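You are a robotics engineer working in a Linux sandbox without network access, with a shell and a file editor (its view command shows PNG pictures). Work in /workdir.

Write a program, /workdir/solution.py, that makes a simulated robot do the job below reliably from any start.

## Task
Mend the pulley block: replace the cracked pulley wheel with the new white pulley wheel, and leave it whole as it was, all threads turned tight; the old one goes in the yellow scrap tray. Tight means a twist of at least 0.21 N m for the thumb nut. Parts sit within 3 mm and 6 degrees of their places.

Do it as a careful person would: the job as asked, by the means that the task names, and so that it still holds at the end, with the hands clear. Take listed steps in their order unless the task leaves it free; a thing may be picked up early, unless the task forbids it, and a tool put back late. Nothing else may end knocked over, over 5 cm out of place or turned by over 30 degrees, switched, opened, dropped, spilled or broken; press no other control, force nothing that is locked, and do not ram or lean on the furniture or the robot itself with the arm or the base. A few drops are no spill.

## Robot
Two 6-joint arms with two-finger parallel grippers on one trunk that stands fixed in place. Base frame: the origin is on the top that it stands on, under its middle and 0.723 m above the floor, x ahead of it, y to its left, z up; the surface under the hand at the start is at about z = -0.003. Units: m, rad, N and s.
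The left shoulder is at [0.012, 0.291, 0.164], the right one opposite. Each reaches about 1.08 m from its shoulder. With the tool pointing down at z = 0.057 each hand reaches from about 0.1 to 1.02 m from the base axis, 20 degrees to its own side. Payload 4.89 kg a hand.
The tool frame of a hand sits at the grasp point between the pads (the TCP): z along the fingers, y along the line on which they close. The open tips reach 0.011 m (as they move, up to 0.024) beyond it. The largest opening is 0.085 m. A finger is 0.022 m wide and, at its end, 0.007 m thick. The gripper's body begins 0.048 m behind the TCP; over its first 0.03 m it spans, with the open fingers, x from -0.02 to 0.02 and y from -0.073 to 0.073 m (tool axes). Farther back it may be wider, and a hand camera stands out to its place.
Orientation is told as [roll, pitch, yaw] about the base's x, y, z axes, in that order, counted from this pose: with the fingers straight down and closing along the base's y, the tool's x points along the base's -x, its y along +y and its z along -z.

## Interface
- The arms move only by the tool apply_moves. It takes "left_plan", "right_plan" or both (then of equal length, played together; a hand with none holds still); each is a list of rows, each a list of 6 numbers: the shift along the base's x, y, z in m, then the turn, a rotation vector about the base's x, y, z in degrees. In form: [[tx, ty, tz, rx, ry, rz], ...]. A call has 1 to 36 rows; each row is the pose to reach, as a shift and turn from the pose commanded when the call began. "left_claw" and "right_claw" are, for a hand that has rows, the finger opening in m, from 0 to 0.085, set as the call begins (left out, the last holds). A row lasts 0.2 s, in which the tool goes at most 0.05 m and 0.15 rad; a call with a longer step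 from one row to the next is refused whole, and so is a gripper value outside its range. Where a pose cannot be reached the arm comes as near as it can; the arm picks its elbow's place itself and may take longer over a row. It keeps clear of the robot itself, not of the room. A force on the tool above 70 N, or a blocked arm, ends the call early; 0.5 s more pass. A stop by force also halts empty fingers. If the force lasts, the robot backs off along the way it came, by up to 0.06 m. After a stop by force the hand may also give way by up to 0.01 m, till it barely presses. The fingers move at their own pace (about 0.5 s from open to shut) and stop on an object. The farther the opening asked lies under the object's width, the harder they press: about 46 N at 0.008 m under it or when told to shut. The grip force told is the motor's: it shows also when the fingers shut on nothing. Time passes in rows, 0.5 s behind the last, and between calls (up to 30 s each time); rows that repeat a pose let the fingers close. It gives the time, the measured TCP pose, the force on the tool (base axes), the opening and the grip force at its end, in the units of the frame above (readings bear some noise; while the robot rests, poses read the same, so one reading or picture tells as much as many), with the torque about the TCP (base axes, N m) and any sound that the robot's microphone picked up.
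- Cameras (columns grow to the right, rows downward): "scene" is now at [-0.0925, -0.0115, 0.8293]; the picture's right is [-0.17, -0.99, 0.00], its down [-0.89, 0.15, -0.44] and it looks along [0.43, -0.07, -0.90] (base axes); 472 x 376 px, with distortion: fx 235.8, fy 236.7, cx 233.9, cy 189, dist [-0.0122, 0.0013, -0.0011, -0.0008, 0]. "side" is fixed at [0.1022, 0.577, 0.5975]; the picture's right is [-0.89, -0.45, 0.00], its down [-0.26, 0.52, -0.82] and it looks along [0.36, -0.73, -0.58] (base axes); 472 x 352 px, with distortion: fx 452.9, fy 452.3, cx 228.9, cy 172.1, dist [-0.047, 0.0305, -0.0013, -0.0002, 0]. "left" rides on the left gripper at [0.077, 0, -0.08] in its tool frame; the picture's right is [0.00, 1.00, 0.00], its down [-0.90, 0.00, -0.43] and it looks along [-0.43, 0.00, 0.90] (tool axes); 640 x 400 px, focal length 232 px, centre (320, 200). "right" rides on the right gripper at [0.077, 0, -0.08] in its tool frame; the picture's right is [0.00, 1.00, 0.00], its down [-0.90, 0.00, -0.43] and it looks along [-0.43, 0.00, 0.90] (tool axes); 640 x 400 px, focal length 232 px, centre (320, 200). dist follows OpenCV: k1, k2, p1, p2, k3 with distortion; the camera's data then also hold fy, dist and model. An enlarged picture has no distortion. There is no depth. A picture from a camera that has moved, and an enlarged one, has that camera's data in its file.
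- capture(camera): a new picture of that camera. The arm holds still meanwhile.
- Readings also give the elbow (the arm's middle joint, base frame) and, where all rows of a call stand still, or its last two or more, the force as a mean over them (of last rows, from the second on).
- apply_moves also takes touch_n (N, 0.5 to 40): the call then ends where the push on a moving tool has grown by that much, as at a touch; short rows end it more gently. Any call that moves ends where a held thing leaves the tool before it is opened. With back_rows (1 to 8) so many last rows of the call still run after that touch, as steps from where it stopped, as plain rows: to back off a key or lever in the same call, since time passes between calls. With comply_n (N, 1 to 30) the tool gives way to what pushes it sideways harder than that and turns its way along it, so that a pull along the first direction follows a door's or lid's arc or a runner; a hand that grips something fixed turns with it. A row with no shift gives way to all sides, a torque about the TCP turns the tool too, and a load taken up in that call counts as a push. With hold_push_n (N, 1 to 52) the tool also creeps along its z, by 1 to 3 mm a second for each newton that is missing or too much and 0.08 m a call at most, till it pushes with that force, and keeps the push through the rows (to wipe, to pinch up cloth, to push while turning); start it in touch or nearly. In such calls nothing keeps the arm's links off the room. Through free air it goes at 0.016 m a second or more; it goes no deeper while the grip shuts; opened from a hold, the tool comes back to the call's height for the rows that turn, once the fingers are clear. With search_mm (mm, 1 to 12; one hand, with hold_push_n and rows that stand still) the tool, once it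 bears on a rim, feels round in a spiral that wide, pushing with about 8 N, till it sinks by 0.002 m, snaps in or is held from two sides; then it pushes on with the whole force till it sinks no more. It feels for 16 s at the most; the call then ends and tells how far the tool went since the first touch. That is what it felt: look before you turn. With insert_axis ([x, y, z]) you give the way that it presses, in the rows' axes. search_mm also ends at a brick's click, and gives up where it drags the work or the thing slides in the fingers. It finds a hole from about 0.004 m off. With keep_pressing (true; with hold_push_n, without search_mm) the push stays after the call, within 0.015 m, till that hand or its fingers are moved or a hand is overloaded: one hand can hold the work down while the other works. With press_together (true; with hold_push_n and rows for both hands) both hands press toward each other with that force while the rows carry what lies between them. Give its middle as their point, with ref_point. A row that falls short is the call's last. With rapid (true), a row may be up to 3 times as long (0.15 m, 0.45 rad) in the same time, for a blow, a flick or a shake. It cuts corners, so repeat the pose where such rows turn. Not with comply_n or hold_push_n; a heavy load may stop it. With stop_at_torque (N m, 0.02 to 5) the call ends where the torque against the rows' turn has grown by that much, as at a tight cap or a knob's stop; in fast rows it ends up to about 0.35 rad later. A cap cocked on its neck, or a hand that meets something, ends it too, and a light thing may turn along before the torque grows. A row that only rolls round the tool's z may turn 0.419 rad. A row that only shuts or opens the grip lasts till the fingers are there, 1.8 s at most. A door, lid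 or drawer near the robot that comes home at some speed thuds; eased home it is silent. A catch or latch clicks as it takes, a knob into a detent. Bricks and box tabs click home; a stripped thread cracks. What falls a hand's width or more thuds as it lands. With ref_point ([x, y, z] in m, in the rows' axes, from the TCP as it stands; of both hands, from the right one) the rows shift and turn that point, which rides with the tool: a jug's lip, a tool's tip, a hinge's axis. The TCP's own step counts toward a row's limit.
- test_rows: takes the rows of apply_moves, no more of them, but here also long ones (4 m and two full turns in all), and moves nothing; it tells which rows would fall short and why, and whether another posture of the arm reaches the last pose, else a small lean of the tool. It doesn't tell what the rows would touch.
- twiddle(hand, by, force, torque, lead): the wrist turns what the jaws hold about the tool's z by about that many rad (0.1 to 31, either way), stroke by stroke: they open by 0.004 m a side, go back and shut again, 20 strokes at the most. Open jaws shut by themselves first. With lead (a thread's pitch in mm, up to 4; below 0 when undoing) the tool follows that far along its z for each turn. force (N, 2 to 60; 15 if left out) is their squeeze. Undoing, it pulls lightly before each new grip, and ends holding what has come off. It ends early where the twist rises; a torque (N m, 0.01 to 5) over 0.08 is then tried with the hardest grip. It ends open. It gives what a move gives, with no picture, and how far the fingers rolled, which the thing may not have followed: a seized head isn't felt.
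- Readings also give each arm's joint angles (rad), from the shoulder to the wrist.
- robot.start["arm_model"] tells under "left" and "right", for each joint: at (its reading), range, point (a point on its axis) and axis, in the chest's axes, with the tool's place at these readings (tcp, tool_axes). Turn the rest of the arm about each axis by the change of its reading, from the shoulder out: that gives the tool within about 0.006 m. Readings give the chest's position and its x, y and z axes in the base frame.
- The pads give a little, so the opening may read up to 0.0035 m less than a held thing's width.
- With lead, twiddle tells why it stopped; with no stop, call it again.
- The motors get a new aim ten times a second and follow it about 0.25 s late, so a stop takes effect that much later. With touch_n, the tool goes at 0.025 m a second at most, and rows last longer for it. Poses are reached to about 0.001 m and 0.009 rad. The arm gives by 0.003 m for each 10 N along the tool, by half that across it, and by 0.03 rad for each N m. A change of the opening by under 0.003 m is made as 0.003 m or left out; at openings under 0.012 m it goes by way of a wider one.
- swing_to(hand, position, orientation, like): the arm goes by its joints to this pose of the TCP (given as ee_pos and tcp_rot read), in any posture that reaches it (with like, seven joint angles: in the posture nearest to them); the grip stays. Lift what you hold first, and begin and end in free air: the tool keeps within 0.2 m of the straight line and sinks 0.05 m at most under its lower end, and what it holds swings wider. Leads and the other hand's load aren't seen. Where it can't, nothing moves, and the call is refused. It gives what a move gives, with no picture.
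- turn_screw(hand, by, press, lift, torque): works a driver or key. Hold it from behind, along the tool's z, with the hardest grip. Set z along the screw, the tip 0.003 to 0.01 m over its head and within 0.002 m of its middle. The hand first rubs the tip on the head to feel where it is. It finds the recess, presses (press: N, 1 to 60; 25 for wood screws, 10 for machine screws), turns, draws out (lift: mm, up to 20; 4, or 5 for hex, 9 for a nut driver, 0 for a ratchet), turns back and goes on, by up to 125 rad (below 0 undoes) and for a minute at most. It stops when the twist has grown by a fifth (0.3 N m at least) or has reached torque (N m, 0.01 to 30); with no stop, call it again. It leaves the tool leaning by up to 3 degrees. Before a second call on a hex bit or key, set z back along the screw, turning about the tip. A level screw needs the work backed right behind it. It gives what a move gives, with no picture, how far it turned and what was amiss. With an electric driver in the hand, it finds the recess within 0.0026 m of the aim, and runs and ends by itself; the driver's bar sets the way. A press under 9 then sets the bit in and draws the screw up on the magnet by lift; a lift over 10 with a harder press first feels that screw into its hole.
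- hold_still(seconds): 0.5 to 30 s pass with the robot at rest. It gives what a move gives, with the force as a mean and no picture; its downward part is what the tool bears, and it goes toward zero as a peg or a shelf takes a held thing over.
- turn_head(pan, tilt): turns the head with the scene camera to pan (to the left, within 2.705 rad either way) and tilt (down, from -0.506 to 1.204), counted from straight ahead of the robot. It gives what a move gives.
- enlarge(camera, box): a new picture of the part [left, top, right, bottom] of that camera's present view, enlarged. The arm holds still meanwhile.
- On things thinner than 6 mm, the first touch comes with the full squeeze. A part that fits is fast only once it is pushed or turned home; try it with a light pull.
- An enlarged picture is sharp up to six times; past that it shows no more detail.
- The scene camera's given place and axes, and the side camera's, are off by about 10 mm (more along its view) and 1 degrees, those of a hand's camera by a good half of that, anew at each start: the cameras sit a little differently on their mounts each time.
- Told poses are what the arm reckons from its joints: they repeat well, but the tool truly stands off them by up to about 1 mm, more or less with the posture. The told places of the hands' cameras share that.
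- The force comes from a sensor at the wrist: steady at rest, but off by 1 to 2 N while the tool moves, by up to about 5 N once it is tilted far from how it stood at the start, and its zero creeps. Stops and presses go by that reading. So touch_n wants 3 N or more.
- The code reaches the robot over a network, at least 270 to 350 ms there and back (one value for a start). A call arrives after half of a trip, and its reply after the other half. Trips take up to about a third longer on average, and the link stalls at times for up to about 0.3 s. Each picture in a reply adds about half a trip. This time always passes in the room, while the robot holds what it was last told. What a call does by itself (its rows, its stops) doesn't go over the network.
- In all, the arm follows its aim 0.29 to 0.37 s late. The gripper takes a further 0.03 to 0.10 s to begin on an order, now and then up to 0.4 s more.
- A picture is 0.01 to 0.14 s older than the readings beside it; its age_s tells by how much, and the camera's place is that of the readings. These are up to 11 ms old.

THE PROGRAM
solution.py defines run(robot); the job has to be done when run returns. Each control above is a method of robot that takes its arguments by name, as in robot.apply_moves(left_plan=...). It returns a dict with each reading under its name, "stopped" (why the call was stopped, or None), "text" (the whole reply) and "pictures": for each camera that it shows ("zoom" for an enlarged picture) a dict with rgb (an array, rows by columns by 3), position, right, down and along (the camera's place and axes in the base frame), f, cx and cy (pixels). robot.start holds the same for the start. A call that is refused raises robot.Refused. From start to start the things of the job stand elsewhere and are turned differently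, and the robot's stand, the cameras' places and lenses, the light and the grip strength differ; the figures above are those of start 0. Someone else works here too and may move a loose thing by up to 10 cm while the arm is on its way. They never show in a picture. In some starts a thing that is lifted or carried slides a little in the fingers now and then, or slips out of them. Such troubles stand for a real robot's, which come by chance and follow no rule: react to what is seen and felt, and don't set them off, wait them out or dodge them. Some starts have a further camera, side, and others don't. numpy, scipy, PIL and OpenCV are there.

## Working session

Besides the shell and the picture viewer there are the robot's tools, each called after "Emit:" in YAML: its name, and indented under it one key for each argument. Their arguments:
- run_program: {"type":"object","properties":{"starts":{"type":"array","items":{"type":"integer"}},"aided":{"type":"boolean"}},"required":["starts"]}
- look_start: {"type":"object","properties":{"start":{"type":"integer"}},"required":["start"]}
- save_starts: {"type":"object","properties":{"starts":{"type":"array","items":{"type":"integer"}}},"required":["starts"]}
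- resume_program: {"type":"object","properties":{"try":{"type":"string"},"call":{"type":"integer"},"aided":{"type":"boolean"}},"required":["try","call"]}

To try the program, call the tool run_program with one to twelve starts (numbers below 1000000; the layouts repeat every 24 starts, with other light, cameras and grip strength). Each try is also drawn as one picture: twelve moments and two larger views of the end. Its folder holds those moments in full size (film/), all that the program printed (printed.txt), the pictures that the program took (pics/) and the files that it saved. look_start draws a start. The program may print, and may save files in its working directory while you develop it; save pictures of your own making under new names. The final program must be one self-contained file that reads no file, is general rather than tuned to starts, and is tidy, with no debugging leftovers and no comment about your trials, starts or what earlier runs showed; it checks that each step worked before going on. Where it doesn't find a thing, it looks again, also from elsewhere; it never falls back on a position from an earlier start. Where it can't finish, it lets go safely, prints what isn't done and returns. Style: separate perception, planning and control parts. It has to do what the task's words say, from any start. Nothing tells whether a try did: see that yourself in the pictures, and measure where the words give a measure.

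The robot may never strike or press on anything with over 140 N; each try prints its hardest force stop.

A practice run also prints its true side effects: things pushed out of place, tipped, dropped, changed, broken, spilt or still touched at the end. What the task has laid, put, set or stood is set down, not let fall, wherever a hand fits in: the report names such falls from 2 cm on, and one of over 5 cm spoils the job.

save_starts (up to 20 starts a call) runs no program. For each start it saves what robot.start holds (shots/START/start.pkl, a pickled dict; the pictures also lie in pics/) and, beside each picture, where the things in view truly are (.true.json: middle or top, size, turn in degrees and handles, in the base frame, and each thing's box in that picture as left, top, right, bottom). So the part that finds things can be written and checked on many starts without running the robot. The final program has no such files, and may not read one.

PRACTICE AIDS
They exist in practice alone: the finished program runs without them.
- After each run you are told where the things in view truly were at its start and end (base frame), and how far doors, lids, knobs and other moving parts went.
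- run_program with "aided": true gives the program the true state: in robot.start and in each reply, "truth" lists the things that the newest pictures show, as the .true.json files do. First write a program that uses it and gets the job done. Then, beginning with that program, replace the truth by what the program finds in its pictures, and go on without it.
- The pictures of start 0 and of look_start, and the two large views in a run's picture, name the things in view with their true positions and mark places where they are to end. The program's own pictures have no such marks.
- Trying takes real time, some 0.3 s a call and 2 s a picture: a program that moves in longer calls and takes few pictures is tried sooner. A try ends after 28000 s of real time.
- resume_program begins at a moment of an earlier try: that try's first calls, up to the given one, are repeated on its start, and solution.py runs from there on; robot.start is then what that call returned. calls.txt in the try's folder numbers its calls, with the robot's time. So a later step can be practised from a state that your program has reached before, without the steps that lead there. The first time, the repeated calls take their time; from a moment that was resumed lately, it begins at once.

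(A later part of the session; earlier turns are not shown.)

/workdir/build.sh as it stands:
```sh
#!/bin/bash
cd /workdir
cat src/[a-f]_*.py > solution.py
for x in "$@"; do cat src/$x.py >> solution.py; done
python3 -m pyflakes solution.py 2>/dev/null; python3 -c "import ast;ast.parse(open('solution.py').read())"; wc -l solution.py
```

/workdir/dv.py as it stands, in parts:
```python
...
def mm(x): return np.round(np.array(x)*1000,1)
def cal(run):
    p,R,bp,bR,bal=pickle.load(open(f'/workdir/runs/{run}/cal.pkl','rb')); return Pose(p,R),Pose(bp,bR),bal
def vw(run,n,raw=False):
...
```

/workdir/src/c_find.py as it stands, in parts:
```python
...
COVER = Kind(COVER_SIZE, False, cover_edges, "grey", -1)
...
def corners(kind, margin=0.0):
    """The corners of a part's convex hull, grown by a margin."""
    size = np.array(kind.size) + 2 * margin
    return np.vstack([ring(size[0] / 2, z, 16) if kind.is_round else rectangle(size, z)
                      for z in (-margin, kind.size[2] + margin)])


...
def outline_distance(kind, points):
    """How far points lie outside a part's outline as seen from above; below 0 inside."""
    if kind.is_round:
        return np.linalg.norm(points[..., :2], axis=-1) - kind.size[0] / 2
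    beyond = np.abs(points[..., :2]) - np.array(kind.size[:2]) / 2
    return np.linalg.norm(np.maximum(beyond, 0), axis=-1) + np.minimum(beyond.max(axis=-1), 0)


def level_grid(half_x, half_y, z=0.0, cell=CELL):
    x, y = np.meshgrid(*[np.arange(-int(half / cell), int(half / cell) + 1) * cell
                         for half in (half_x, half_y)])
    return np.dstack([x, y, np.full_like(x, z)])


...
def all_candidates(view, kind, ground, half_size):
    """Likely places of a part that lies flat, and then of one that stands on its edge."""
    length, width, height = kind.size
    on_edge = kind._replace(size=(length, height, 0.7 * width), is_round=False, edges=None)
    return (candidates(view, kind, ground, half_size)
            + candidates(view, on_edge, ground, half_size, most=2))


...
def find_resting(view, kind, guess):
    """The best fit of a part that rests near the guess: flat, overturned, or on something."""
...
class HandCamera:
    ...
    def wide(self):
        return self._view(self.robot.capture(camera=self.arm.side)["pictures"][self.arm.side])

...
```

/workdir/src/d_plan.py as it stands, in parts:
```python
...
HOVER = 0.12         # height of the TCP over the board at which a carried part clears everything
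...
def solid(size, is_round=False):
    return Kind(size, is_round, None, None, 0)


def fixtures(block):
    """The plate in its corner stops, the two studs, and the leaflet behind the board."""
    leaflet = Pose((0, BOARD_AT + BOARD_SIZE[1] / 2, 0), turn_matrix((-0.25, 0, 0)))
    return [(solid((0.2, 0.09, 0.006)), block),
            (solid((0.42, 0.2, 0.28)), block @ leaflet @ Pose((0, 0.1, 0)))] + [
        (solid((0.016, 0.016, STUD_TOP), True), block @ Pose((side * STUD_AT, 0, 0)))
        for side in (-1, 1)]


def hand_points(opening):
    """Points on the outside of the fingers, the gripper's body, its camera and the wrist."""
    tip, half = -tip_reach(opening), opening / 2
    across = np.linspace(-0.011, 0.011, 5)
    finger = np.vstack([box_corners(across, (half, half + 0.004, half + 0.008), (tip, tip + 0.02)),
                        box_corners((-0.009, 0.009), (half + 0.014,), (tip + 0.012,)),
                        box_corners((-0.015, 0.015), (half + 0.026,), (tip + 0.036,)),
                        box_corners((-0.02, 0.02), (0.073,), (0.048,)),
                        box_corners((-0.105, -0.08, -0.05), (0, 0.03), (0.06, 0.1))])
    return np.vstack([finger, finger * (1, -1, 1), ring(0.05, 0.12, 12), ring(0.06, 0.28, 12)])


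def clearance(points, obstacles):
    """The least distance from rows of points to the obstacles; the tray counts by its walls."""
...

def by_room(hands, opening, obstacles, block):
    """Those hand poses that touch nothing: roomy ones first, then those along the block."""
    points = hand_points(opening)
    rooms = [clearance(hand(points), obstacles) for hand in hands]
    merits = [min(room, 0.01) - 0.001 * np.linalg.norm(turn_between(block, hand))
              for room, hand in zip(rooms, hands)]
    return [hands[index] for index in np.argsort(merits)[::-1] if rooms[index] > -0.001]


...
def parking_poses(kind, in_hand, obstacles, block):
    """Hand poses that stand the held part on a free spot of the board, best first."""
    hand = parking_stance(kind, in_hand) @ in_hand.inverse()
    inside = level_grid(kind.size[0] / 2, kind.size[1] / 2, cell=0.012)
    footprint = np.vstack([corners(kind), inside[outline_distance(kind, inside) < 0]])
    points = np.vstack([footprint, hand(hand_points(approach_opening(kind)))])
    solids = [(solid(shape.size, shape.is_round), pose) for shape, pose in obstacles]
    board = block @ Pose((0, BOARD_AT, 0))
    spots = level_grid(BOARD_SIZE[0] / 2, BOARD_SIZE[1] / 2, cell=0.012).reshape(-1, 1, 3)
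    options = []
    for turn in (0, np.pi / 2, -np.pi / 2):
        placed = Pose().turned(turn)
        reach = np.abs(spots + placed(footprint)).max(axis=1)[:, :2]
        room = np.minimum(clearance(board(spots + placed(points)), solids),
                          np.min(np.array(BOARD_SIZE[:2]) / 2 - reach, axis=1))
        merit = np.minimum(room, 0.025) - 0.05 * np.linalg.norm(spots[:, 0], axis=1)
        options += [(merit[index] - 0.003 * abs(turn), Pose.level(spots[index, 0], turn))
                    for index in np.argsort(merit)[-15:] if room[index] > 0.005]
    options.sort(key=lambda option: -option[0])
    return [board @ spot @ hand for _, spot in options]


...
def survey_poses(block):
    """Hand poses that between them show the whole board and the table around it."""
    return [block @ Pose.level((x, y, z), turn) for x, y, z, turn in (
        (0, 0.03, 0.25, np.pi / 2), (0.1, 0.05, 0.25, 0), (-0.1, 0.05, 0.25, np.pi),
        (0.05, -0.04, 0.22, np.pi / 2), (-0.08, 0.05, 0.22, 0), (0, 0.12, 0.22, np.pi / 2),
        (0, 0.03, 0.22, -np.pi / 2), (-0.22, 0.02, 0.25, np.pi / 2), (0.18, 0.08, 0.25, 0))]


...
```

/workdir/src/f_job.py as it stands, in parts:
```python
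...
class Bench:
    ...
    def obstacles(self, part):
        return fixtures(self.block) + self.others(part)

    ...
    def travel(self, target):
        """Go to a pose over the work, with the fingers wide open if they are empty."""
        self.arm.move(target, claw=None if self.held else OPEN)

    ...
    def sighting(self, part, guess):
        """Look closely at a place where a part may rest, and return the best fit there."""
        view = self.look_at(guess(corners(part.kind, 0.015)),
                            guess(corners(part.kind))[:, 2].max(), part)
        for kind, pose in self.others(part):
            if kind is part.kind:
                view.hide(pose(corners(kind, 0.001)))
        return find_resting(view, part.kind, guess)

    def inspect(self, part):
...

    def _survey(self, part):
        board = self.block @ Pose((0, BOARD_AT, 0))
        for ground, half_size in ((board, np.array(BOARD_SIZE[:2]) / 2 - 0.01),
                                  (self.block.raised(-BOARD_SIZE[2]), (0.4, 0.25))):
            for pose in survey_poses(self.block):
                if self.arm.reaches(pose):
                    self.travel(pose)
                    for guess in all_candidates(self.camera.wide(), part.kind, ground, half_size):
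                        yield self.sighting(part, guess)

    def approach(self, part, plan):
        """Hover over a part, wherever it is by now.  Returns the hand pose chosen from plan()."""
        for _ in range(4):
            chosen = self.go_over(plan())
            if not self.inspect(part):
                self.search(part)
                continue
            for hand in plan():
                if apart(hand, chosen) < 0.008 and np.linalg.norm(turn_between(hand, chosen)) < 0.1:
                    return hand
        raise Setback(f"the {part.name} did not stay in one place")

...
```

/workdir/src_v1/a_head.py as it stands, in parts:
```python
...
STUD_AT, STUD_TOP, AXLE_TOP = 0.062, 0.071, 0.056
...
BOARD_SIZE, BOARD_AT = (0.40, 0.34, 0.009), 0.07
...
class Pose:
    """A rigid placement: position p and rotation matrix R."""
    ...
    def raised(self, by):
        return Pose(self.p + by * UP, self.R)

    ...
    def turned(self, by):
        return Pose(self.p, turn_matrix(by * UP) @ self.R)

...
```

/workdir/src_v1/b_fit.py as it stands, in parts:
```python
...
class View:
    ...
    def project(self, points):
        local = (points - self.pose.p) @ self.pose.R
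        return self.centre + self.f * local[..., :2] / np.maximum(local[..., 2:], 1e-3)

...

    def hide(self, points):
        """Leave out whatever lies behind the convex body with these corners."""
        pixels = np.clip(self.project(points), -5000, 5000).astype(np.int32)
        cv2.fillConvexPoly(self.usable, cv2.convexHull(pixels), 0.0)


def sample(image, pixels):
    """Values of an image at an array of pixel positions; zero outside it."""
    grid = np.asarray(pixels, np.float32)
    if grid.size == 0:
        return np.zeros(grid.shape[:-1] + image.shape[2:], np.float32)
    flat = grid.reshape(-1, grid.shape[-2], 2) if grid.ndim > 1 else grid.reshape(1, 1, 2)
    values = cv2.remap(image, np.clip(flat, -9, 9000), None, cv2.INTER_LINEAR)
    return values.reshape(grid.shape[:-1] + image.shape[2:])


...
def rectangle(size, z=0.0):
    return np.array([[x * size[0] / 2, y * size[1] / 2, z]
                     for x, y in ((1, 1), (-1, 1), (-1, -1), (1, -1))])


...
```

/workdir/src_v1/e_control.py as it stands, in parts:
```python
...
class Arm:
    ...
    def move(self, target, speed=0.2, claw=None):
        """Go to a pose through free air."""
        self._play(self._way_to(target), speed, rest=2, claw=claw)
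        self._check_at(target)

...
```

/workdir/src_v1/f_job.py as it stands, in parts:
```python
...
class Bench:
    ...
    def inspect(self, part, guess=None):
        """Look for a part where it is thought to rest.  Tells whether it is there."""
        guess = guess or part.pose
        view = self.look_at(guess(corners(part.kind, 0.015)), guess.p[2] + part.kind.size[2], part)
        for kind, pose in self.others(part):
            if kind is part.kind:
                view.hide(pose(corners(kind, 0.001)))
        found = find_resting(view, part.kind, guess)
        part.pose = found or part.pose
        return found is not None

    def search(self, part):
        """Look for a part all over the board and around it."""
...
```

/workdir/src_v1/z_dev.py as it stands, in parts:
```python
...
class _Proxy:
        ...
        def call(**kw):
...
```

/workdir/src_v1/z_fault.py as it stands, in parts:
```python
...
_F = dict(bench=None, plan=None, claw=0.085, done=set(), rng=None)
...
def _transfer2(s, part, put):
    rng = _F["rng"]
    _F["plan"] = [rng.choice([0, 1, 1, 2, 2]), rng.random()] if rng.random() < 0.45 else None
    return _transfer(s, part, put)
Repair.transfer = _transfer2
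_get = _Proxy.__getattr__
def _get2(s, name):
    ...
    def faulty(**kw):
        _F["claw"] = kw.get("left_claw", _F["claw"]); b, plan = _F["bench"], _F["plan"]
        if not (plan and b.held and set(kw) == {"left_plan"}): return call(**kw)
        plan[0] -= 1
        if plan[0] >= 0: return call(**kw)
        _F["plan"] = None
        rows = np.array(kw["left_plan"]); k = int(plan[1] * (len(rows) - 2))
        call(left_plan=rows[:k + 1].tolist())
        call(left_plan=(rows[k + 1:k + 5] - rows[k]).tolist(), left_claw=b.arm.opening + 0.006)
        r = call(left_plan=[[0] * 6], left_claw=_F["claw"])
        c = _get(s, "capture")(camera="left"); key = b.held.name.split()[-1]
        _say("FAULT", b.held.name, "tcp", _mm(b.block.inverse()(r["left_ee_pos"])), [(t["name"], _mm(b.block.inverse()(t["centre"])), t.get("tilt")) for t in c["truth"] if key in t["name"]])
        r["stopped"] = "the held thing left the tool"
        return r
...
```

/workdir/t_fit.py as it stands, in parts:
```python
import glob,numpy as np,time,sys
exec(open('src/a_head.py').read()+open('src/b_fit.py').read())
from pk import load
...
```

View /workdir/pics/x.png

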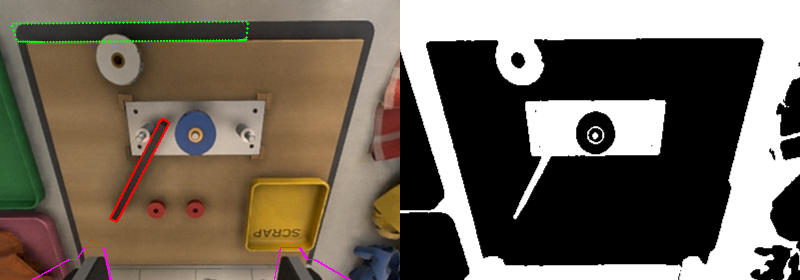

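```bash
cd /workdir && python3 - <<'EOF'
def sub(f,a,b):
    s=open(f).read(); assert s.count(a)==1,(f,a); open(f,'w').write(s.replace(a,b))
def between(f,a,b,new):
    s=open(f).read(); i=s.index(a); j=s.index(b,i); open(f,'w').write(s[:i]+new+s[j:])
B='src/b_fit.py'; C='src/c_find.py'; D='src/d_plan.py'; F='src/f_job.py'
between(B,'    def hide(self','def sample(','''    def silhouette(self, points):
        """A mask of the convex body with these corners."""
        pixels = np.clip(self.project(points), -5000, 5000).astype(np.int32)
        return cv2.fillConvexPoly(np.zeros_like(self.usable), cv2.convexHull(pixels), 1.0)

    def hide(self, points):
        self.usable *= 1 - self.silhouette(points)

    def hide_all_but(self, points):
        self.usable *= self.silhouette(points)


''')
sub(D,'''    inside = level_grid(kind.size[0] / 2, kind.size[1] / 2, cell=0.012)
    footprint = np.vstack([corners(kind), inside[outline_distance(kind, inside) < 0]])
''','''    footprint = part_points(kind)
''')
sub(D,'''def hand_points(''','''def part_points(kind):
    """Points on a part's corners and all over its underside."""
    inside = level_grid(kind.size[0] / 2, kind.size[1] / 2, cell=0.012)
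    return np.vstack([corners(kind), inside[outline_distance(kind, inside) < 0]])


def hand_points(''')
sub(D,'''def by_room(''','''def can_rest(kind, pose, obstacles, block):
    """Whether a part at this pose would bear on the table, the board or a known thing."""
    points = pose(part_points(kind))
    height = points[:, 2].min() - block.p[2]
    return -0.016 < height < (0.08 if clearance(points, obstacles) < 0.008 else 0.01)


def by_room(''')
sub(F,'''        return find_resting(view, part.kind, guess)
''','''        found = find_resting(view, part.kind, guess)
        if found.pose and not can_rest(part.kind, found.pose, self.obstacles(part), self.block):
            return found._replace(score=0.0)
        return found
''')
between(F,'    def _survey(self','    def approach(self','''    def _survey(self, part):
        board = self.block @ Pose((0, BOARD_AT, 0))
        for on_board in (True, False):
            ground = board.raised(0.0 if on_board else -BOARD_SIZE[2])
            for pose in filter(self.arm.reaches, survey_poses(self.block)):
                self.travel(pose)
                view = self.camera.wide()
                if on_board:
                    view.hide_all_but(board(rectangle(BOARD_SIZE)))
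                for guess in all_candidates(view, part.kind, ground, (0.4, 0.32)):
                    yield self.sighting(part, guess)

''')
sub(D,'''        (solid((0.016, 0.016, STUD_TOP), True), block @ Pose((side * STUD_AT, 0, 0)))
        for side in (-1, 1)]''','''        (solid((width, width, top), True), block @ Pose((x, 0, 0))) for x, width, top in (
            (-STUD_AT, 0.016, STUD_TOP), (0, 0.01, AXLE_TOP), (STUD_AT, 0.016, STUD_TOP))]''')
sub(D,'the two studs, and the leaflet behind the board.','the leaflet behind the board, the studs and the axle.')
EOF
cat > t8.py <<'EOF'
from dv import *
run='013_start6'; _,block,_=cal(run)
v=vw(run,182); board=block@Pose((0,.07,0)); v.hide_all_but(board(rectangle(BOARD_SIZE))); v2=vw(run,182)
t=time.time();G=all_candidates(v,COVER,board,(0.4,0.32));print(time.time()-t)
for g in G:
    f=find_resting(v2,COVER,g); print(mm(g.p),round(np.degrees(g.yaw)),round(f.score,2),f.pose and (mm(f.pose.p),round(f.pose.tilt,2),can_rest(COVER,f.pose,fixtures(block),block)))
# are the board's corners in front of the camera in all survey poses?
mount=Pose((-0.077,0,0.08)); 
for p in survey_poses(block):
    c=p((-0.077,0,0.08)); ax=p.R@np.array([0.43,0,-0.9]); print(mm((board(rectangle(BOARD_SIZE))-c)@ax).min(),end=' ')
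EOF
python3 t8.py
```

```text
0.9926927089691162
[292.5  42.5   5.5] -88 0.49 (array([294.4,  41.4,   5.5]), 0.0, np.True_)
[356.5 -49.8   5.5] -16 0.47 (array([295.1,  24.8,   5.5]), 0.0, np.True_)
[183.6 -44.8   5.5] -4 0.48 (array([295.1,  24.8,   5.5]), 0.0, np.True_)
[348.3 140.    5.5] -118 0.48 (array([294.4,  41.4,   5.5]), 0.0, np.True_)
[376.4 -46.5   5.5] -28 0.94 (array([376.7, -40.1,  21.5]), 1.57, np.True_)
[282.6  39.6   5.5] -88 0.45 (array([331.4,  26.2,   5.5]), 0.0, np.True_)
274.2 201.1 201.1 277.3 251.5 208.5 212.8 278.5 166.7 
```

```bash
cd /workdir && python3 - <<'EOF'
def sub(f,a,b):
    s=open(f).read(); assert s.count(a)==1,(f,a); open(f,'w').write(s.replace(a,b))
f='src/z_fault.py'
sub(f,'[rng.choice([0, 1, 1, 2, 2]), rng.random()] if rng.random() < 0.45','[2, rng.random()] if rng.random() < 0.4')
sub(f,'''        call(left_plan=rows[:k + 1].tolist())
        call(left_plan=(rows[k + 1:k + 5] - rows[k]).tolist(), left_claw=b.arm.opening + 0.006)
''','''        rng = _F["rng"]
        to = b.block((rng.uniform(-0.09, 0.09), rng.uniform(0.0, 0.035), HOVER))
        b.arm.move(Pose(to, b.arm.pose.R).turned(rng.uniform(-0.5, 0.5)))
        call(left_plan=[[0, 0, 0, 0, 0, 0]] * 2, left_claw=b.arm.opening + 0.006)
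''')
EOF
./build.sh z_dev z_fault
```

```text
1671 solution.py
```

Emit:
run_program:
  starts: [0,9,11,14,20,23]
  aided: true

```text
start 0: the program ran to its end; ended at 225 s after 113 calls; force stops 0; side effects: none; picture: runs/014_start0/film.png
truly, at the start (base frame, m): pulley wheel middle [0.226, -0.085, 0.016], turned 133.0 degrees; pulley wheel middle [0.311, -0.055, 0.041], turned -90.0 degrees; pulley cover middle [0.311, -0.055, 0.058], turned -90.0 degrees; distance sleeve middle [0.311, 0.007, 0.032], turned -90.0 degrees; thumb nut middle [0.311, 0.007, 0.072], turned -90.0 degrees; thumb nut middle [0.311, -0.117, 0.072], turned -90.0 degrees; cracked pulley wheel middle [0.311, -0.055, 0.021], turned -90.0 degrees; yellow scrap tray top [0.441, 0.08, 0.01], turned -90.0 degrees; pulley block leaflet middle [0.65, -0.054, 0.13], turned -90.0 degrees; orange sock middle [0.547, -0.381, 0.016], its own corners (two of the hem, then the upper outer ends) [[0.464, -0.421, 0.007], [0.562, -0.406, 0.023], [0.544, -0.392, 0.003], [0.556, -0.337, 0.003]], the middle of its top edge [0.553, -0.329, 0.027], 38% lying open; scrap tray middle [0.441, 0.08, 0.019], turned -90.0 degrees; sock tray middle [0.531, -0.38, 0.01], turned -90.0 degrees; napkin middle [0.583, 0.283, 0.014], its own corners [[0.617, 0.254, 0.003], [0.521, 0.241, -0.002], [0.519, 0.327, 0.041], [0.624, 0.28, -0.002]], 25% lying open; orange sock middle [0.308, -0.408, 0.026], its own corners (two of the hem, then the upper outer ends) [[0.276, -0.458, 0.007], [0.341, -0.371, 0.005], [0.305, -0.35, 0.003], [0.359, -0.374, 0.012]], the middle of its top edge [0.334, -0.442, 0.029], 28% lying open; face cloth middle [0.44, 0.29, 0.021], its own corners [[0.461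, 0.238, 0.026], [0.406, 0.287, 0.0], [0.427, 0.227, 0.003], [0.546, 0.301, 0.0]], 24% lying open; linen tray middle [0.311, -0.405, 0.01], turned -90.0 degrees
truly, at the end (base frame, m): pulley wheel middle [0.226, -0.085, 0.016], turned 133.0 degrees; pulley wheel middle [0.31, -0.055, 0.041], turned -90.0 degrees; pulley cover middle [0.311, -0.055, 0.058], turned -90.0 degrees; distance sleeve middle [0.31, 0.007, 0.032], turned -90.0 degrees; distance sleeve middle [0.311, -0.117, 0.032], turned -90.0 degrees; thumb nut middle [0.362, -0.025, 0.015], turned 99.0 degrees; thumb nut middle [0.311, -0.117, 0.072], turned -90.0 degrees; cracked pulley wheel middle [0.31, -0.055, 0.021], turned -90.0 degrees; yellow scrap tray top [0.441, 0.08, 0.01], turned -90.0 degrees; pulley block board middle [0.381, -0.055, 0.005], turned -90.0 degrees; pulley plate middle [0.311, -0.055, 0.042], turned -90.0 degrees; scrap tray middle [0.441, 0.08, 0.019], turned -90.0 degrees; pulley block leaflet middle [0.65, -0.054, 0.13], turned -90.0 degrees; tea towel middle [0.283, 0.281, 0.016], its own corners [[0.304, 0.327, 0.03], [0.246, 0.305, -0.002], [0.179, 0.215, 0.014], [0.349, 0.198, -0.002]], 22% lying open; face cloth middle [0.44, 0.29, 0.021], its own corners [[0.461, 0.238, 0.026], [0.406, 0.287, 0.0], [0.427, 0.227, 0.003], [0.546, 0.301, 0.0]], 24% lying open; orange sock middle [0.547, -0.381, 0.016], its own corners (two of the hem, then the upper outer ends) [[0.464, -0.421, 0.007], [0.562, -0.406, 0.023], [0.544, -0.392, 0.003], [0.556, -0.337, 0.003]], the middle of its top edge [0.553, -0.329, 0.027], 38% lying open
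Trying again: the left hand did not get to its place.
E + RISE + ROLL + PITCH))
                        ~~~~~~~~^^^^^^^^^^^^^^^^^^^^^^^^^^^^^^^^^^^^^^^^^^^^^^^^^
  File "solution.py", line 1603, in g
    try: r = f(*a, **k)
             ~^^^^^^^^^
  File "solution.py", line 552, in best_fit
    found = fit(view, kind.edges, start, freedoms + turning, ROUGH_SEARCH, frame)
  File "solution.py", line 357, in fit
    match = match_edges(view, model, frame @ local, width)
  File "solution.py", line 277, in match_edges
    edges = model(pose.inverse()(view.pose.p))
  File "solution.py", line 232, in nut_edges
    return [prism_outline(knob, NUT_HEIGHT - NUT_COLLAR, eye, REDDER, 0.003)] + [
            ~~~~~~~~~~~~~^^^^^^^^^^^^^^^^^^^^^^^^^^^^^^^^^^^^^^^^^^^^^^^^^^^
  File "solution.py", line 219, in prism_outline
    shares = np.concatenate([(np.arange(count) + 0.5) / count for count in counts])
ValueError: need at least one array to concatenate

sim 224.7 real 282

start 9: the program ran to its end; ended at 1035 s after 557 calls; force stops 0; side effects: none; picture: runs/014_start9/film.png
truly, at the start (base frame, m): pulley wheel middle [0.358, -0.103, 0.016], turned -60.0 degrees; pulley wheel middle [0.283, 0.072, 0.041], turned -94.0 degrees; pulley cover middle [0.283, 0.072, 0.058], turned -94.0 degrees; distance sleeve middle [0.288, 0.134, 0.032], turned -94.0 degrees; distance sleeve middle [0.279, 0.01, 0.032], turned -94.0 degrees; thumb nut middle [0.288, 0.134, 0.071], turned -94.0 degrees; thumb nut middle [0.279, 0.01, 0.071], turned -94.0 degrees; cracked pulley wheel middle [0.283, 0.072, 0.021], turned -94.0 degrees; yellow scrap tray top [0.423, 0.197, 0.01], turned -94.0 degrees; napkin middle [0.579, 0.389, 0.014], its own corners [[0.611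, 0.358, 0.002], [0.515, 0.351, -0.002], [0.519, 0.437, 0.041], [0.621, 0.383, -0.002]], 25% lying open; face cloth middle [0.437, 0.407, 0.021], its own corners [[0.455, 0.353, 0.025], [0.403, 0.406, 0.0], [0.42, 0.345, 0.003], [0.543, 0.409, 0.0]], 24% lying open; scrap tray middle [0.423, 0.197, 0.019], turned -94.0 degrees; pulley block leaflet middle [0.622, 0.047, 0.13], turned -94.0 degrees; orange sock middle [0.495, -0.271, 0.016], its own corners (two of the hem, then the upper outer ends) [[0.409, -0.305, 0.007], [0.508, -0.297, 0.023], [0.491, -0.281, 0.003], [0.507, -0.227, 0.002]], the middle of its top edge [0.505, -0.219, 0.027], 38% lying open; sock tray middle [0.479, -0.268, 0.01], turned -94.0 degrees; tea towel middle [0.28, 0.409, 0.015], its own corners [[0.305, 0.453, 0.03], [0.245, 0.435, -0.002], [0.171, 0.351, 0.014], [0.34, 0.321, -0.002]], 22% lying open
truly, at the end (base frame, m): pulley wheel middle [0.281, 0.073, 0.021], turned -36.0 degrees; pulley wheel middle [0.281, 0.073, 0.041], turned -99.0 degrees; pulley cover middle [0.281, 0.073, 0.058], turned -94.0 degrees; distance sleeve middle [0.286, 0.135, 0.032], turned -94.0 degrees; distance sleeve middle [0.277, 0.012, 0.032], turned -94.0 degrees; thumb nut middle [0.286, 0.135, 0.071], turned -41.0 degrees; thumb nut middle [0.276, 0.012, 0.071], turned -29.0 degrees; cracked pulley wheel middle [0.421, 0.198, 0.02], turned -137.0 degrees; yellow scrap tray top [0.421, 0.198, 0.01], turned -94.0 degrees; pulley plate middle [0.281, 0.073, 0.042], turned -94.0 degrees; orange sock middle [0.495, -0.271, 0.016], its own corners (two of the hem, then the upper outer ends) [[0.409, -0.305, 0.007], [0.508, -0.297, 0.023], [0.491, -0.281, 0.003], [0.507, -0.227, 0.002]], the middle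 of its top edge [0.505, -0.219, 0.027], 38% lying open; pulley block board middle [0.351, 0.068, 0.005], turned -94.0 degrees; sock tray middle [0.479, -0.268, 0.01], turned -94.0 degrees; scrap tray middle [0.421, 0.198, 0.019], turned -94.0 degrees; orange sock middle [0.255, -0.28, 0.026], its own corners (two of the hem, then the upper outer ends) [[0.219, -0.328, 0.007], [0.29, -0.246, 0.005], [0.256, -0.222, 0.003], [0.308, -0.25, 0.011]], the middle of its top edge [0.278, -0.316, 0.029], 28% lying open; pulley block leaflet middle [0.622, 0.047, 0.13], turned -94.0 degrees
Trying again: the left hand did not get to its place.
Trying again: the left hand did not get to its place.
Trying again: the left hand did not get to its place.
Trying again: the left thumb nut sits askew in the fingers.
The left thumb nut is tightened to 0.35 N m.
The right thumb nut is tightened to 0.36 N m.
The pulley block is mended.
sim 1035.3 real 1300

start 11: the program ran to its end; ended at 1055 s after 574 calls; force stops 0; side effects: none; picture: runs/014_start11/film.png
truly, at the start (base frame, m): pulley wheel middle [0.395, -0.064, 0.01], turned -92.0 degrees; pulley wheel middle [0.326, 0.007, 0.035], turned -96.0 degrees; pulley cover middle [0.326, 0.007, 0.052], turned -96.0 degrees; distance sleeve middle [0.333, 0.069, 0.026], turned -96.0 degrees; distance sleeve middle [0.319, -0.055, 0.026], turned -96.0 degrees; thumb nut middle [0.333, 0.069, 0.066], turned -96.0 degrees; thumb nut middle [0.319, -0.055, 0.066], turned -96.0 degrees; cracked pulley wheel middle [0.326, 0.007, 0.015], turned -96.0 degrees; yellow scrap tray top [0.471, 0.126, 0.004], turned -96.0 degrees; scrap tray middle [0.471, 0.126, 0.013], turned -96.0 degrees; orange sock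 middle [0.524, -0.344, 0.01], its own corners (two of the hem, then the upper outer ends) [[0.437, -0.375, 0.001], [0.536, -0.371, 0.018], [0.52, -0.354, -0.003], [0.538, -0.301, -0.003]], the middle of its top edge [0.536, -0.293, 0.022], 38% lying open; pulley block leaflet middle [0.664, -0.031, 0.124], turned -96.0 degrees; face cloth middle [0.493, 0.335, 0.015], its own corners [[0.509, 0.281, 0.02], [0.459, 0.335, -0.006], [0.474, 0.274, -0.003], [0.6, 0.334, -0.006]], 24% lying open; napkin middle [0.634, 0.312, 0.008], its own corners [[0.665, 0.28, -0.003], [0.568, 0.277, -0.008], [0.576, 0.363, 0.035], [0.676, 0.304, -0.008]], 25% lying open; sock tray middle [0.508, -0.341, 0.004], turned -96.0 degrees; pulley block board middle [0.396, -0.001, -0.001], turned -96.0 degrees
truly, at the end (base frame, m): pulley wheel middle [0.327, 0.007, 0.015], turned -29.0 degrees; pulley wheel middle [0.327, 0.007, 0.035], turned -81.0 degrees; pulley cover middle [0.327, 0.008, 0.052], turned -96.0 degrees; distance sleeve middle [0.334, 0.069, 0.026], turned -96.0 degrees; distance sleeve middle [0.32, -0.054, 0.026], turned -97.0 degrees; thumb nut middle [0.334, 0.069, 0.066], turned -29.0 degrees; thumb nut middle [0.32, -0.054, 0.066], turned -37.0 degrees; cracked pulley wheel middle [0.47, 0.126, 0.014], turned -97.0 degrees; yellow scrap tray top [0.471, 0.126, 0.004], turned -96.0 degrees; orange sock middle [0.524, -0.344, 0.01], its own corners (two of the hem, then the upper outer ends) [[0.437, -0.375, 0.001], [0.536, -0.371, 0.018], [0.52, -0.354, -0.003], [0.538, -0.301, -0.003]], the middle of its top edge [0.536, -0.293, 0.022], 38% lying open; pulley plate middle [0.327, 0.007, 0.036], turned -96.0 degrees; sock tray middle [0.508, -0.341, 0.004],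 turned -96.0 degrees; pulley block board middle [0.396, -0.001, -0.001], turned -96.0 degrees; orange sock middle [0.284, -0.344, 0.02], its own corners (two of the hem, then the upper outer ends) [[0.246, -0.39, 0.001], [0.321, -0.311, -0.001], [0.287, -0.286, -0.003], [0.338, -0.316, 0.006]], the middle of its top edge [0.306, -0.38, 0.023], 28% lying open; scrap tray middle [0.471, 0.126, 0.013], turned -96.0 degrees; linen tray middle [0.287, -0.341, 0.004], turned -96.0 degrees
Trying again: the left hand did not get to its place.
Trying again: the left hand did not get to its place.
Trying again: the wheel sits askew in the fingers.
Trying again: the left hand did not get to its place.
Trying again: the cover sits askew in the fingers.
The left thumb nut is tightened to 0.32 N m.
The right thumb nut is tightened to 0.35 N m.
The pulley block is mended.
sim 1055.3 real 1250

start 14: the program ran to its end; ended at 713 s after 392 calls; force stops 0; side effects: none; picture: runs/014_start14/film.png
truly, at the start (base frame, m): pulley wheel middle [0.282, 0.06, 0.018], turned 96.0 degrees; pulley wheel middle [0.282, -0.09, 0.043], turned -90.0 degrees; pulley cover middle [0.282, -0.09, 0.06], turned -90.0 degrees; distance sleeve middle [0.282, -0.028, 0.034], turned -90.0 degrees; thumb nut middle [0.282, -0.028, 0.074], turned -90.0 degrees; thumb nut middle [0.281, -0.152, 0.074], turned -90.0 degrees; cracked pulley wheel middle [0.282, -0.09, 0.023], turned -90.0 degrees; yellow scrap tray top [0.413, 0.044, 0.012], turned -90.0 degrees; orange sock middle [0.516, -0.418, 0.018], its own corners (two of the hem, then the upper outer ends) [[0.432, -0.457, 0.009], [0.53, -0.443, 0.026], [0.512, -0.428, 0.005], [0.525, -0.374, 0.005]], the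 middle of its top edge [0.522, -0.366, 0.03], 38% lying open; sock tray middle [0.499, -0.416, 0.012], turned -90.0 degrees; scrap tray middle [0.413, 0.044, 0.021], turned -90.0 degrees; face cloth middle [0.413, 0.254, 0.023], its own corners [[0.435, 0.202, 0.028], [0.38, 0.251, 0.002], [0.4, 0.191, 0.005], [0.519, 0.264, 0.002]], 24% lying open; pulley block leaflet middle [0.621, -0.092, 0.132], turned -90.0 degrees; napkin middle [0.556, 0.246, 0.016], its own corners [[0.59, 0.217, 0.005], [0.494, 0.204, 0.0], [0.493, 0.29, 0.043], [0.598, 0.243, 0.0]], 25% lying open; tea towel middle [0.256, 0.246, 0.018], its own corners [[0.278, 0.292, 0.032], [0.22, 0.27, 0.0], [0.152, 0.181, 0.016], [0.322, 0.162, 0.0]], 22% lying open; pulley block board middle [0.352, -0.09, 0.007], turned -90.0 degrees
truly, at the end (base frame, m): pulley wheel middle [0.281, -0.089, 0.023], turned 96.0 degrees; pulley wheel middle [0.282, -0.089, 0.043], turned -45.0 degrees; pulley cover middle [0.282, -0.089, 0.06], turned -90.0 degrees; distance sleeve middle [0.282, -0.027, 0.034], turned -90.0 degrees; distance sleeve middle [0.282, -0.151, 0.034], turned -90.0 degrees; thumb nut middle [0.47, -0.148, 0.021], turned 111.0 degrees; thumb nut middle [0.399, -0.151, 0.017], turned 22.0 degrees; cracked pulley wheel middle [0.412, 0.044, 0.022], turned -90.0 degrees; yellow scrap tray top [0.413, 0.044, 0.012], turned -90.0 degrees; orange sock middle [0.516, -0.418, 0.018], its own corners (two of the hem, then the upper outer ends) [[0.432, -0.457, 0.009], [0.53, -0.443, 0.026], [0.512, -0.428, 0.005], [0.525, -0.374, 0.005]], the middle of its top edge [0.522, -0.366, 0.03], 38% lying open; sock tray middle [0.499, -0.416, 0.012], turned -90.0 degrees; pulley plate middle [0.282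, -0.089, 0.044], turned -90.0 degrees; pulley block board middle [0.352, -0.09, 0.007], turned -90.0 degrees; orange sock middle [0.276, -0.443, 0.028], its own corners (two of the hem, then the upper outer ends) [[0.244, -0.493, 0.009], [0.31, -0.406, 0.007], [0.273, -0.385, 0.005], [0.327, -0.41, 0.014]], the middle of its top edge [0.302, -0.477, 0.031], 28% lying open; scrap tray middle [0.413, 0.044, 0.021], turned -90.0 degrees; linen tray middle [0.279, -0.44, 0.012], turned -90.0 degrees
Trying again: the left hand did not get to its place.
Trying again: the left hand did not get to its place.
Trying again: the hand has no room at a place it has to reach.
Trying again: the hand has no room at a place it has to reach.
Trying again: the hand has no room at a place it has to reach.
Trying again: the hand has no room at a place it has to reach.
Trying again: the hand has no room at a place it has to reach.
Trying again: the hand has no room at a place it has to reach.
Trying again: the hand has no room at a place it has to reach.
Trying again: the hand has no room at a place it has to reach.
Stopped, because the hand has no room at a place it has to reach. Not done: tighten the thumb nuts, check the scrap tray.
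sim 712.7 real 752

start 20: the program ran to its end; ended at 847 s after 455 calls; force stops 0; side effects: none; picture: runs/014_start20/film.png
truly, at the start (base frame, m): pulley wheel middle [0.208, 0.071, 0.009], turned -143.0 degrees; pulley wheel middle [0.31, 0.027, 0.034], turned -85.0 degrees; pulley cover middle [0.31, 0.027, 0.051], turned -85.0 degrees; distance sleeve middle [0.304, 0.088, 0.025], turned -85.0 degrees; distance sleeve middle [0.315, -0.035, 0.025], turned -85.0 degrees; thumb nut middle [0.304, 0.088, 0.065], turned -85.0 degrees; thumb nut middle [0.315, -0.035, 0.065], turned -85.0 degrees; cracked pulley wheel middle [0.31, 0.027, 0.014], turned -85.0 degrees; yellow scrap tray top [0.427, 0.173, 0.003], turned -85.0 degrees; orange sock middle [0.575, -0.276, 0.009], its own corners (two of the hem, then the upper outer ends) [[0.496, -0.324, 0.0], [0.592, -0.3, 0.016], [0.573, -0.287, -0.004], [0.58, -0.232, -0.004]], the middle of its top edge [0.576, -0.224, 0.02], 38% lying open; napkin middle [0.549, 0.388, 0.007], its own corners [[0.586, 0.363, -0.004], [0.491, 0.34, -0.009], [0.481, 0.426, 0.034], [0.591, 0.389, -0.009]], 25% lying open; sock tray middle [0.559, -0.277, 0.003], turned -85.0 degrees; pulley block leaflet middle [0.648, 0.058, 0.123], turned -85.0 degrees; face cloth middle [0.406, 0.382, 0.014], its own corners [[0.432, 0.332, 0.019], [0.373, 0.375, -0.007], [0.399, 0.318, -0.004], [0.51, 0.402, -0.007]], 24% lying open; scrap tray middle [0.427, 0.173, 0.012], turned -85.0 degrees; orange sock middle [0.34, -0.326, 0.019], its own corners (two of the hem, then the upper outer ends) [[0.313, -0.378, 0.0], [0.369, -0.285, -0.002], [0.331, -0.268, -0.004], [0.387, -0.287, 0.004]], the middle of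 its top edge [0.369, -0.357, 0.022], 28% lying open
truly, at the end (base frame, m): pulley wheel middle [0.309, 0.026, 0.014], turned -165.0 degrees; pulley wheel middle [0.309, 0.026, 0.034], turned -54.0 degrees; pulley cover middle [0.309, 0.027, 0.051], turned -85.0 degrees; distance sleeve middle [0.303, 0.088, 0.025], turned -85.0 degrees; distance sleeve middle [0.315, -0.035, 0.025], turned -85.0 degrees; thumb nut middle [0.428, 0.034, 0.012], turned -174.0 degrees; thumb nut middle [0.433, -0.022, 0.008], turned 26.0 degrees; cracked pulley wheel middle [0.427, 0.173, 0.013], turned -89.0 degrees; yellow scrap tray top [0.427, 0.173, 0.003], turned -85.0 degrees; pulley block board middle [0.379, 0.033, -0.002], turned -85.0 degrees; pulley plate middle [0.309, 0.026, 0.035], turned -85.0 degrees; pulley block leaflet middle [0.648, 0.058, 0.123], turned -85.0 degrees; scrap tray middle [0.427, 0.173, 0.012], turned -85.0 degrees; orange sock middle [0.34, -0.326, 0.019], its own corners (two of the hem, then the upper outer ends) [[0.313, -0.378, 0.0], [0.369, -0.285, -0.002], [0.331, -0.268, -0.004], [0.387, -0.287, 0.004]], the middle of its top edge [0.369, -0.357, 0.022], 28% lying open; orange sock middle [0.575, -0.276, 0.009], its own corners (two of the hem, then the upper outer ends) [[0.496, -0.324, 0.0], [0.592, -0.3, 0.016], [0.573, -0.287, -0.004], [0.58, -0.232, -0.004]], the middle of its top edge [0.576, -0.224, 0.02], 38% lying open; linen tray middle [0.342, -0.322, 0.003], turned -85.0 degrees
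Trying again: the left hand did not get to its place.
Trying again: the left hand did not get to its place.
Trying again: the left thumb nut sits askew in the fingers.
Trying again: the left thumb nut does not lie flat.
Trying again: the left thumb nut has moved.
Trying again: the left thumb nut has moved.
Trying again: the left thumb nut has moved.
Trying again: the left thumb nut has moved.
Trying again: the left thumb nut has moved.
Trying again: the left thumb nut has moved.
Stopped, because the left thumb nut has moved. Not done: tighten the thumb nuts, check the scrap tray.
sim 847.1 real 835

start 23: the program ran to its end; ended at 391 s after 226 calls; force stops 0; side effects: none; picture: runs/014_start23/film.png
truly, at the start (base frame, m): pulley wheel middle [0.373, -0.271, 0.014], turned -9.0 degrees; pulley wheel middle [0.33, -0.103, 0.039], turned -87.0 degrees; pulley cover middle [0.33, -0.103, 0.056], turned -87.0 degrees; distance sleeve middle [0.326, -0.041, 0.03], turned -87.0 degrees; thumb nut middle [0.326, -0.041, 0.069], turned -87.0 degrees; thumb nut middle [0.333, -0.165, 0.069], turned -87.0 degrees; cracked pulley wheel middle [0.33, -0.103, 0.019], turned -87.0 degrees; yellow scrap tray top [0.452, 0.04, 0.008], turned -87.0 degrees; orange sock middle [0.584, -0.415, 0.014], its own corners (two of the hem, then the upper outer ends) [[0.504, -0.46, 0.005], [0.6, -0.439, 0.021], [0.582, -0.426, 0.001], [0.591, -0.37, 0.0]], the middle of its top edge [0.587, -0.362, 0.025], 38% lying open; sock tray middle [0.568, -0.414, 0.008], turned -87.0 degrees; orange sock middle [0.347, -0.456, 0.024], its own corners (two of the hem, then the upper outer ends) [[0.318, -0.507, 0.005], [0.378, -0.417, 0.003], [0.341, -0.398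, 0.001], [0.396, -0.419, 0.009]], the middle of its top edge [0.375, -0.488, 0.027], 28% lying open; pulley block leaflet middle [0.669, -0.083, 0.128], turned -87.0 degrees; linen tray middle [0.35, -0.452, 0.008], turned -87.0 degrees; scrap tray middle [0.452, 0.04, 0.017], turned -87.0 degrees; napkin middle [0.582, 0.25, 0.012], its own corners [[0.618, 0.223, 0.0], [0.523, 0.204, -0.004], [0.516, 0.29, 0.039], [0.624, 0.249, -0.004]], 25% lying open; face cloth middle [0.439, 0.249, 0.019], its own corners [[0.463, 0.198, 0.023], [0.405, 0.244, -0.002], [0.43, 0.186, 0.001], [0.544, 0.266, -0.002]], 24% lying open
truly, at the end (base frame, m): pulley wheel middle [0.374, -0.271, 0.014], turned -9.0 degrees; pulley wheel middle [0.33, -0.103, 0.039], turned -87.0 degrees; pulley cover middle [0.33, -0.103, 0.056], turned -87.0 degrees; distance sleeve middle [0.327, -0.042, 0.03], turned -87.0 degrees; distance sleeve middle [0.334, -0.165, 0.03], turned -87.0 degrees; thumb nut middle [0.448, -0.096, 0.013], turned 10.0 degrees; thumb nut middle [0.335, -0.06, 0.07], turned -58.0 degrees; cracked pulley wheel middle [0.33, -0.103, 0.019], turned -87.0 degrees; yellow scrap tray top [0.452, 0.04, 0.008], turned -87.0 degrees; pulley plate middle [0.33, -0.103, 0.04], turned -87.0 degrees; pulley block board middle [0.4, -0.099, 0.003], turned -87.0 degrees; scrap tray middle [0.452, 0.04, 0.017], turned -87.0 degrees; pulley block leaflet middle [0.669, -0.083, 0.128], turned -87.0 degrees; orange sock middle [0.347, -0.456, 0.024], its own corners (two of the hem, then the upper outer ends) [[0.318, -0.507, 0.005], [0.378, -0.417, 0.003], [0.341, -0.398, 0.001], [0.396, -0.419, 0.009]], the middle of its top edge [0.375, -0.488, 0.027], 28% lying open; tea towel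 middle [0.283, 0.231, 0.013], its own corners [[0.301, 0.278, 0.028], [0.244, 0.253, -0.004], [0.183, 0.16, 0.012], [0.353, 0.151, -0.004]], 22% lying open; orange sock middle [0.584, -0.415, 0.014], its own corners (two of the hem, then the upper outer ends) [[0.504, -0.46, 0.005], [0.6, -0.439, 0.021], [0.582, -0.426, 0.001], [0.591, -0.37, 0.0]], the middle of its top edge [0.587, -0.362, 0.025], 38% lying open
Trying again: the left hand did not get to its place.
Trying again: the hand has no room at a place it has to reach.
Trying again: the hand has no room at a place it has to reach.
Trying again: the hand has no room at a place it has to reach.
Trying again: the hand has no room at a place it has to reach.
Trying again: the hand has no room at a place it has to reach.
Trying again: the hand has no room at a place it has to reach.
Trying again: the hand has no room at a place it has to reach.
Trying again: the hand has no room at a place it has to reach.
Stopped, because the hand has no room at a place it has to reach. Not done: take the block apart, scrap the cracked wheel, fit the wheels, fit the cover, tighten the thumb nuts, check the scrap tray.
sim 390.5 real 456
```

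```bash
cd /workdir && grep FAULT runs/014_*/log.txt | sed 's/runs.014_start//; s/.log.txt//; s/pulley //g; s/thumb //g' | cut -c1-170; f() { sed 's/stopped in row \([0-9]*\) (left hand): the \(.\{12\}\).*/STOP/; s/pulley //; s/thumb //; s/F \[.*\] Mz [-0-9.]* //; s/best_fit //' | cut -c1-${1:-140}; }; echo; sed -n '/FAULT/,$p' runs/014_start0/log.txt | grep -v " mv " | head -14 | f; echo; sed -n '/FAULT/,$p' runs/014_start23/log.txt | grep -v " mv " | head -12 | f; echo;  sed -n '/FAULT left/,$p' runs/014_start14/log.txt | grep -v " mv " | head -12 | f
```

```text
0:[93 189s] FAULT left nut tcp -14.6 28.8 119.5 [('nut', '-29.1 51.4 8.5', 180), ('nut', '62.6 -0.1 65.5', 0)]
11:[174 348s] FAULT cover tcp 38.6 22.0 119.7 [('cover', '49.0 46.1 9.4', 177)]
11:[301 558s] FAULT wheel tcp 2.7 23.9 119.4 [('wheel', '-0.5 0.3 14.4', 0), ('wheel', '29.5 120.3 9.4', 0), ('cracked wheel', '-133.7 131.5 13.4', 0)]
11:[376 678s] FAULT cover tcp 70.1 25.7 120.1 [('cover', '68.9 26.8 10.4', 178)]
14:[174 346s] FAULT cover tcp 28.7 8.9 119.6 [('cover', '16.9 85.4 4.3', 180)]
14:[343 645s] FAULT left nut tcp -23.2 17.3 120.0 [('nut', '58.2 188.5 12.3', 90), ('nut', '61.6 117.5 8.3', 0)]
20:[242 475s] FAULT new wheel tcp -26.6 15.9 120.1 [('wheel', '-26.1 14.3 14.9', 0), ('wheel', '24.3 178.3 9.9', 0), ('cracked wheel', '-134.7 130.8 13.9', 0)]
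20:[340 646s] FAULT left nut tcp 89.5 9.5 119.6 [('nut', '105.2 11.7 8.9', 180), ('nut', '59.9 119.3 8.9', 0)]
23:[146 288s] FAULT right nut tcp -42.6 7.6 119.9 [('nut', '-0.2 117.6 9.1', 0), ('nut', '-42.8 7.0 66.1', 0)]
9:[221 421s] FAULT cracked wheel tcp 84.5 19.3 120.1 [('wheel', '171.4 88.5 9.7', 0), ('wheel', '-144.1 -14.1 9.7', 0), ('cracked wheel', '134.5 57.8 19.7', 27)]
9:[273 505s] FAULT new wheel tcp 32.4 34.5 119.8 [('wheel', '32.3 42.5 13.7', 9), ('wheel', '-144.1 -14.1 9.7', 0), ('cracked wheel', '-134.3 130.9 13.7', 0)]
9:[326 606s] FAULT wheel tcp -43.9 30.8 119.9 [('wheel', '0.6 -1.3 14.7', 0), ('wheel', '-46.3 39.5 13.7', 10), ('cracked wheel', '-133.9 130.7 13.7', 0)]

[93 189s] FAULT left nut tcp -14.6 28.8 119.5 [('thumb nut', '-29.1 51.4 8.5', 180), ('thumb nut', '62.6 -0.1 65.5', 0)]
[93 189s] SETBACK in park the left hand did not get to its place
[93 189s] STEP back_off
[97 196s] STEP take left nut
[100 203s] red 0.028 n2 f2 None s0.00 v0.00 
[100 203s] red 0.028 n26 f2 (347.6 25.5 77.5 y-41.5 t90.0) s0.31 v1.00 err 31.9 12.2 45.5 distance sleeve tilt 0
[100 203s] red 0.028 n15 f5 (354.0 -10.8 22.4 y-90.1 t12.6) s0.46 v1.00 err -6.2 13.7 15.7 nut tilt 180
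[100 203s] STEP search left nut
[104 208s] red 0.028 n1 f2 None s0.00 v0.00 
[104 208s] red 0.028 n13 f2 None s0.00 v0.00 
[104 208s] red 0.028 n5 f5 None s0.00 v0.00 
[105 208s] red 0.028 n1 f2 None s0.00 v0.00 
[105 208s] red 0.028 n13 f2 None s0.00 v0.00 
[105 208s] red 0.028 n5 f5 None s0.00 v0.00 

[146 288s] FAULT right nut tcp -42.6 7.6 119.9 [('thumb nut', '-0.2 117.6 9.1', 0), ('thumb nut', '-42.8 7.0 66.1', 0)]
[146 288s] SETBACK in park the left hand did not get to its place
[146 288s] STEP back_off
[150 294s] STEP take right nut
[153 301s] red 0.028 n1 f2 None s0.00 v0.00 
[153 301s] red 0.028 n13 f2 None s0.00 v0.00 
[153 301s] red 0.028 n5 f5 None s0.00 v0.00 
[153 301s] STEP search right nut
[157 306s] red 0.028 n1 f2 None s0.00 v0.00 
[157 306s] red 0.028 n13 f2 None s0.00 v0.00 
[157 306s] red 0.028 n5 f5 None s0.00 v0.00 
[158 306s] red 0.028 n2 f2 None s0.00 v0.00 

[343 645s] FAULT left nut tcp -23.2 17.3 120.0 [('thumb nut', '58.2 188.5 12.3', 90), ('thumb nut', '61.6 117.5 8.3', 0)]
[343 645s] SETBACK in mount the left hand did not get to its place
[343 645s] STEP back_off
[347 652s] STEP take left nut
[350 654s] red 0.028 n1 f2 None s0.00 v0.00 
[350 654s] red 0.028 n13 f2 None s0.00 v0.00 
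[350 654s] red 0.028 n5 f5 None s0.00 v0.00 
[350 654s] STEP search left nut
[354 659s] red 0.028 n1 f2 None s0.00 v0.00 
[354 659s] red 0.028 n13 f2 None s0.00 v0.00 
[354 659s] red 0.028 n5 f5 None s0.00 v0.00 
[355 659s] red 0.028 n2 f2 (475.3 -146.3 8.7 y-90.3 t0.0) s0.33 v1.00 err 5.3 1.7 -3.8 nut tilt 90
```

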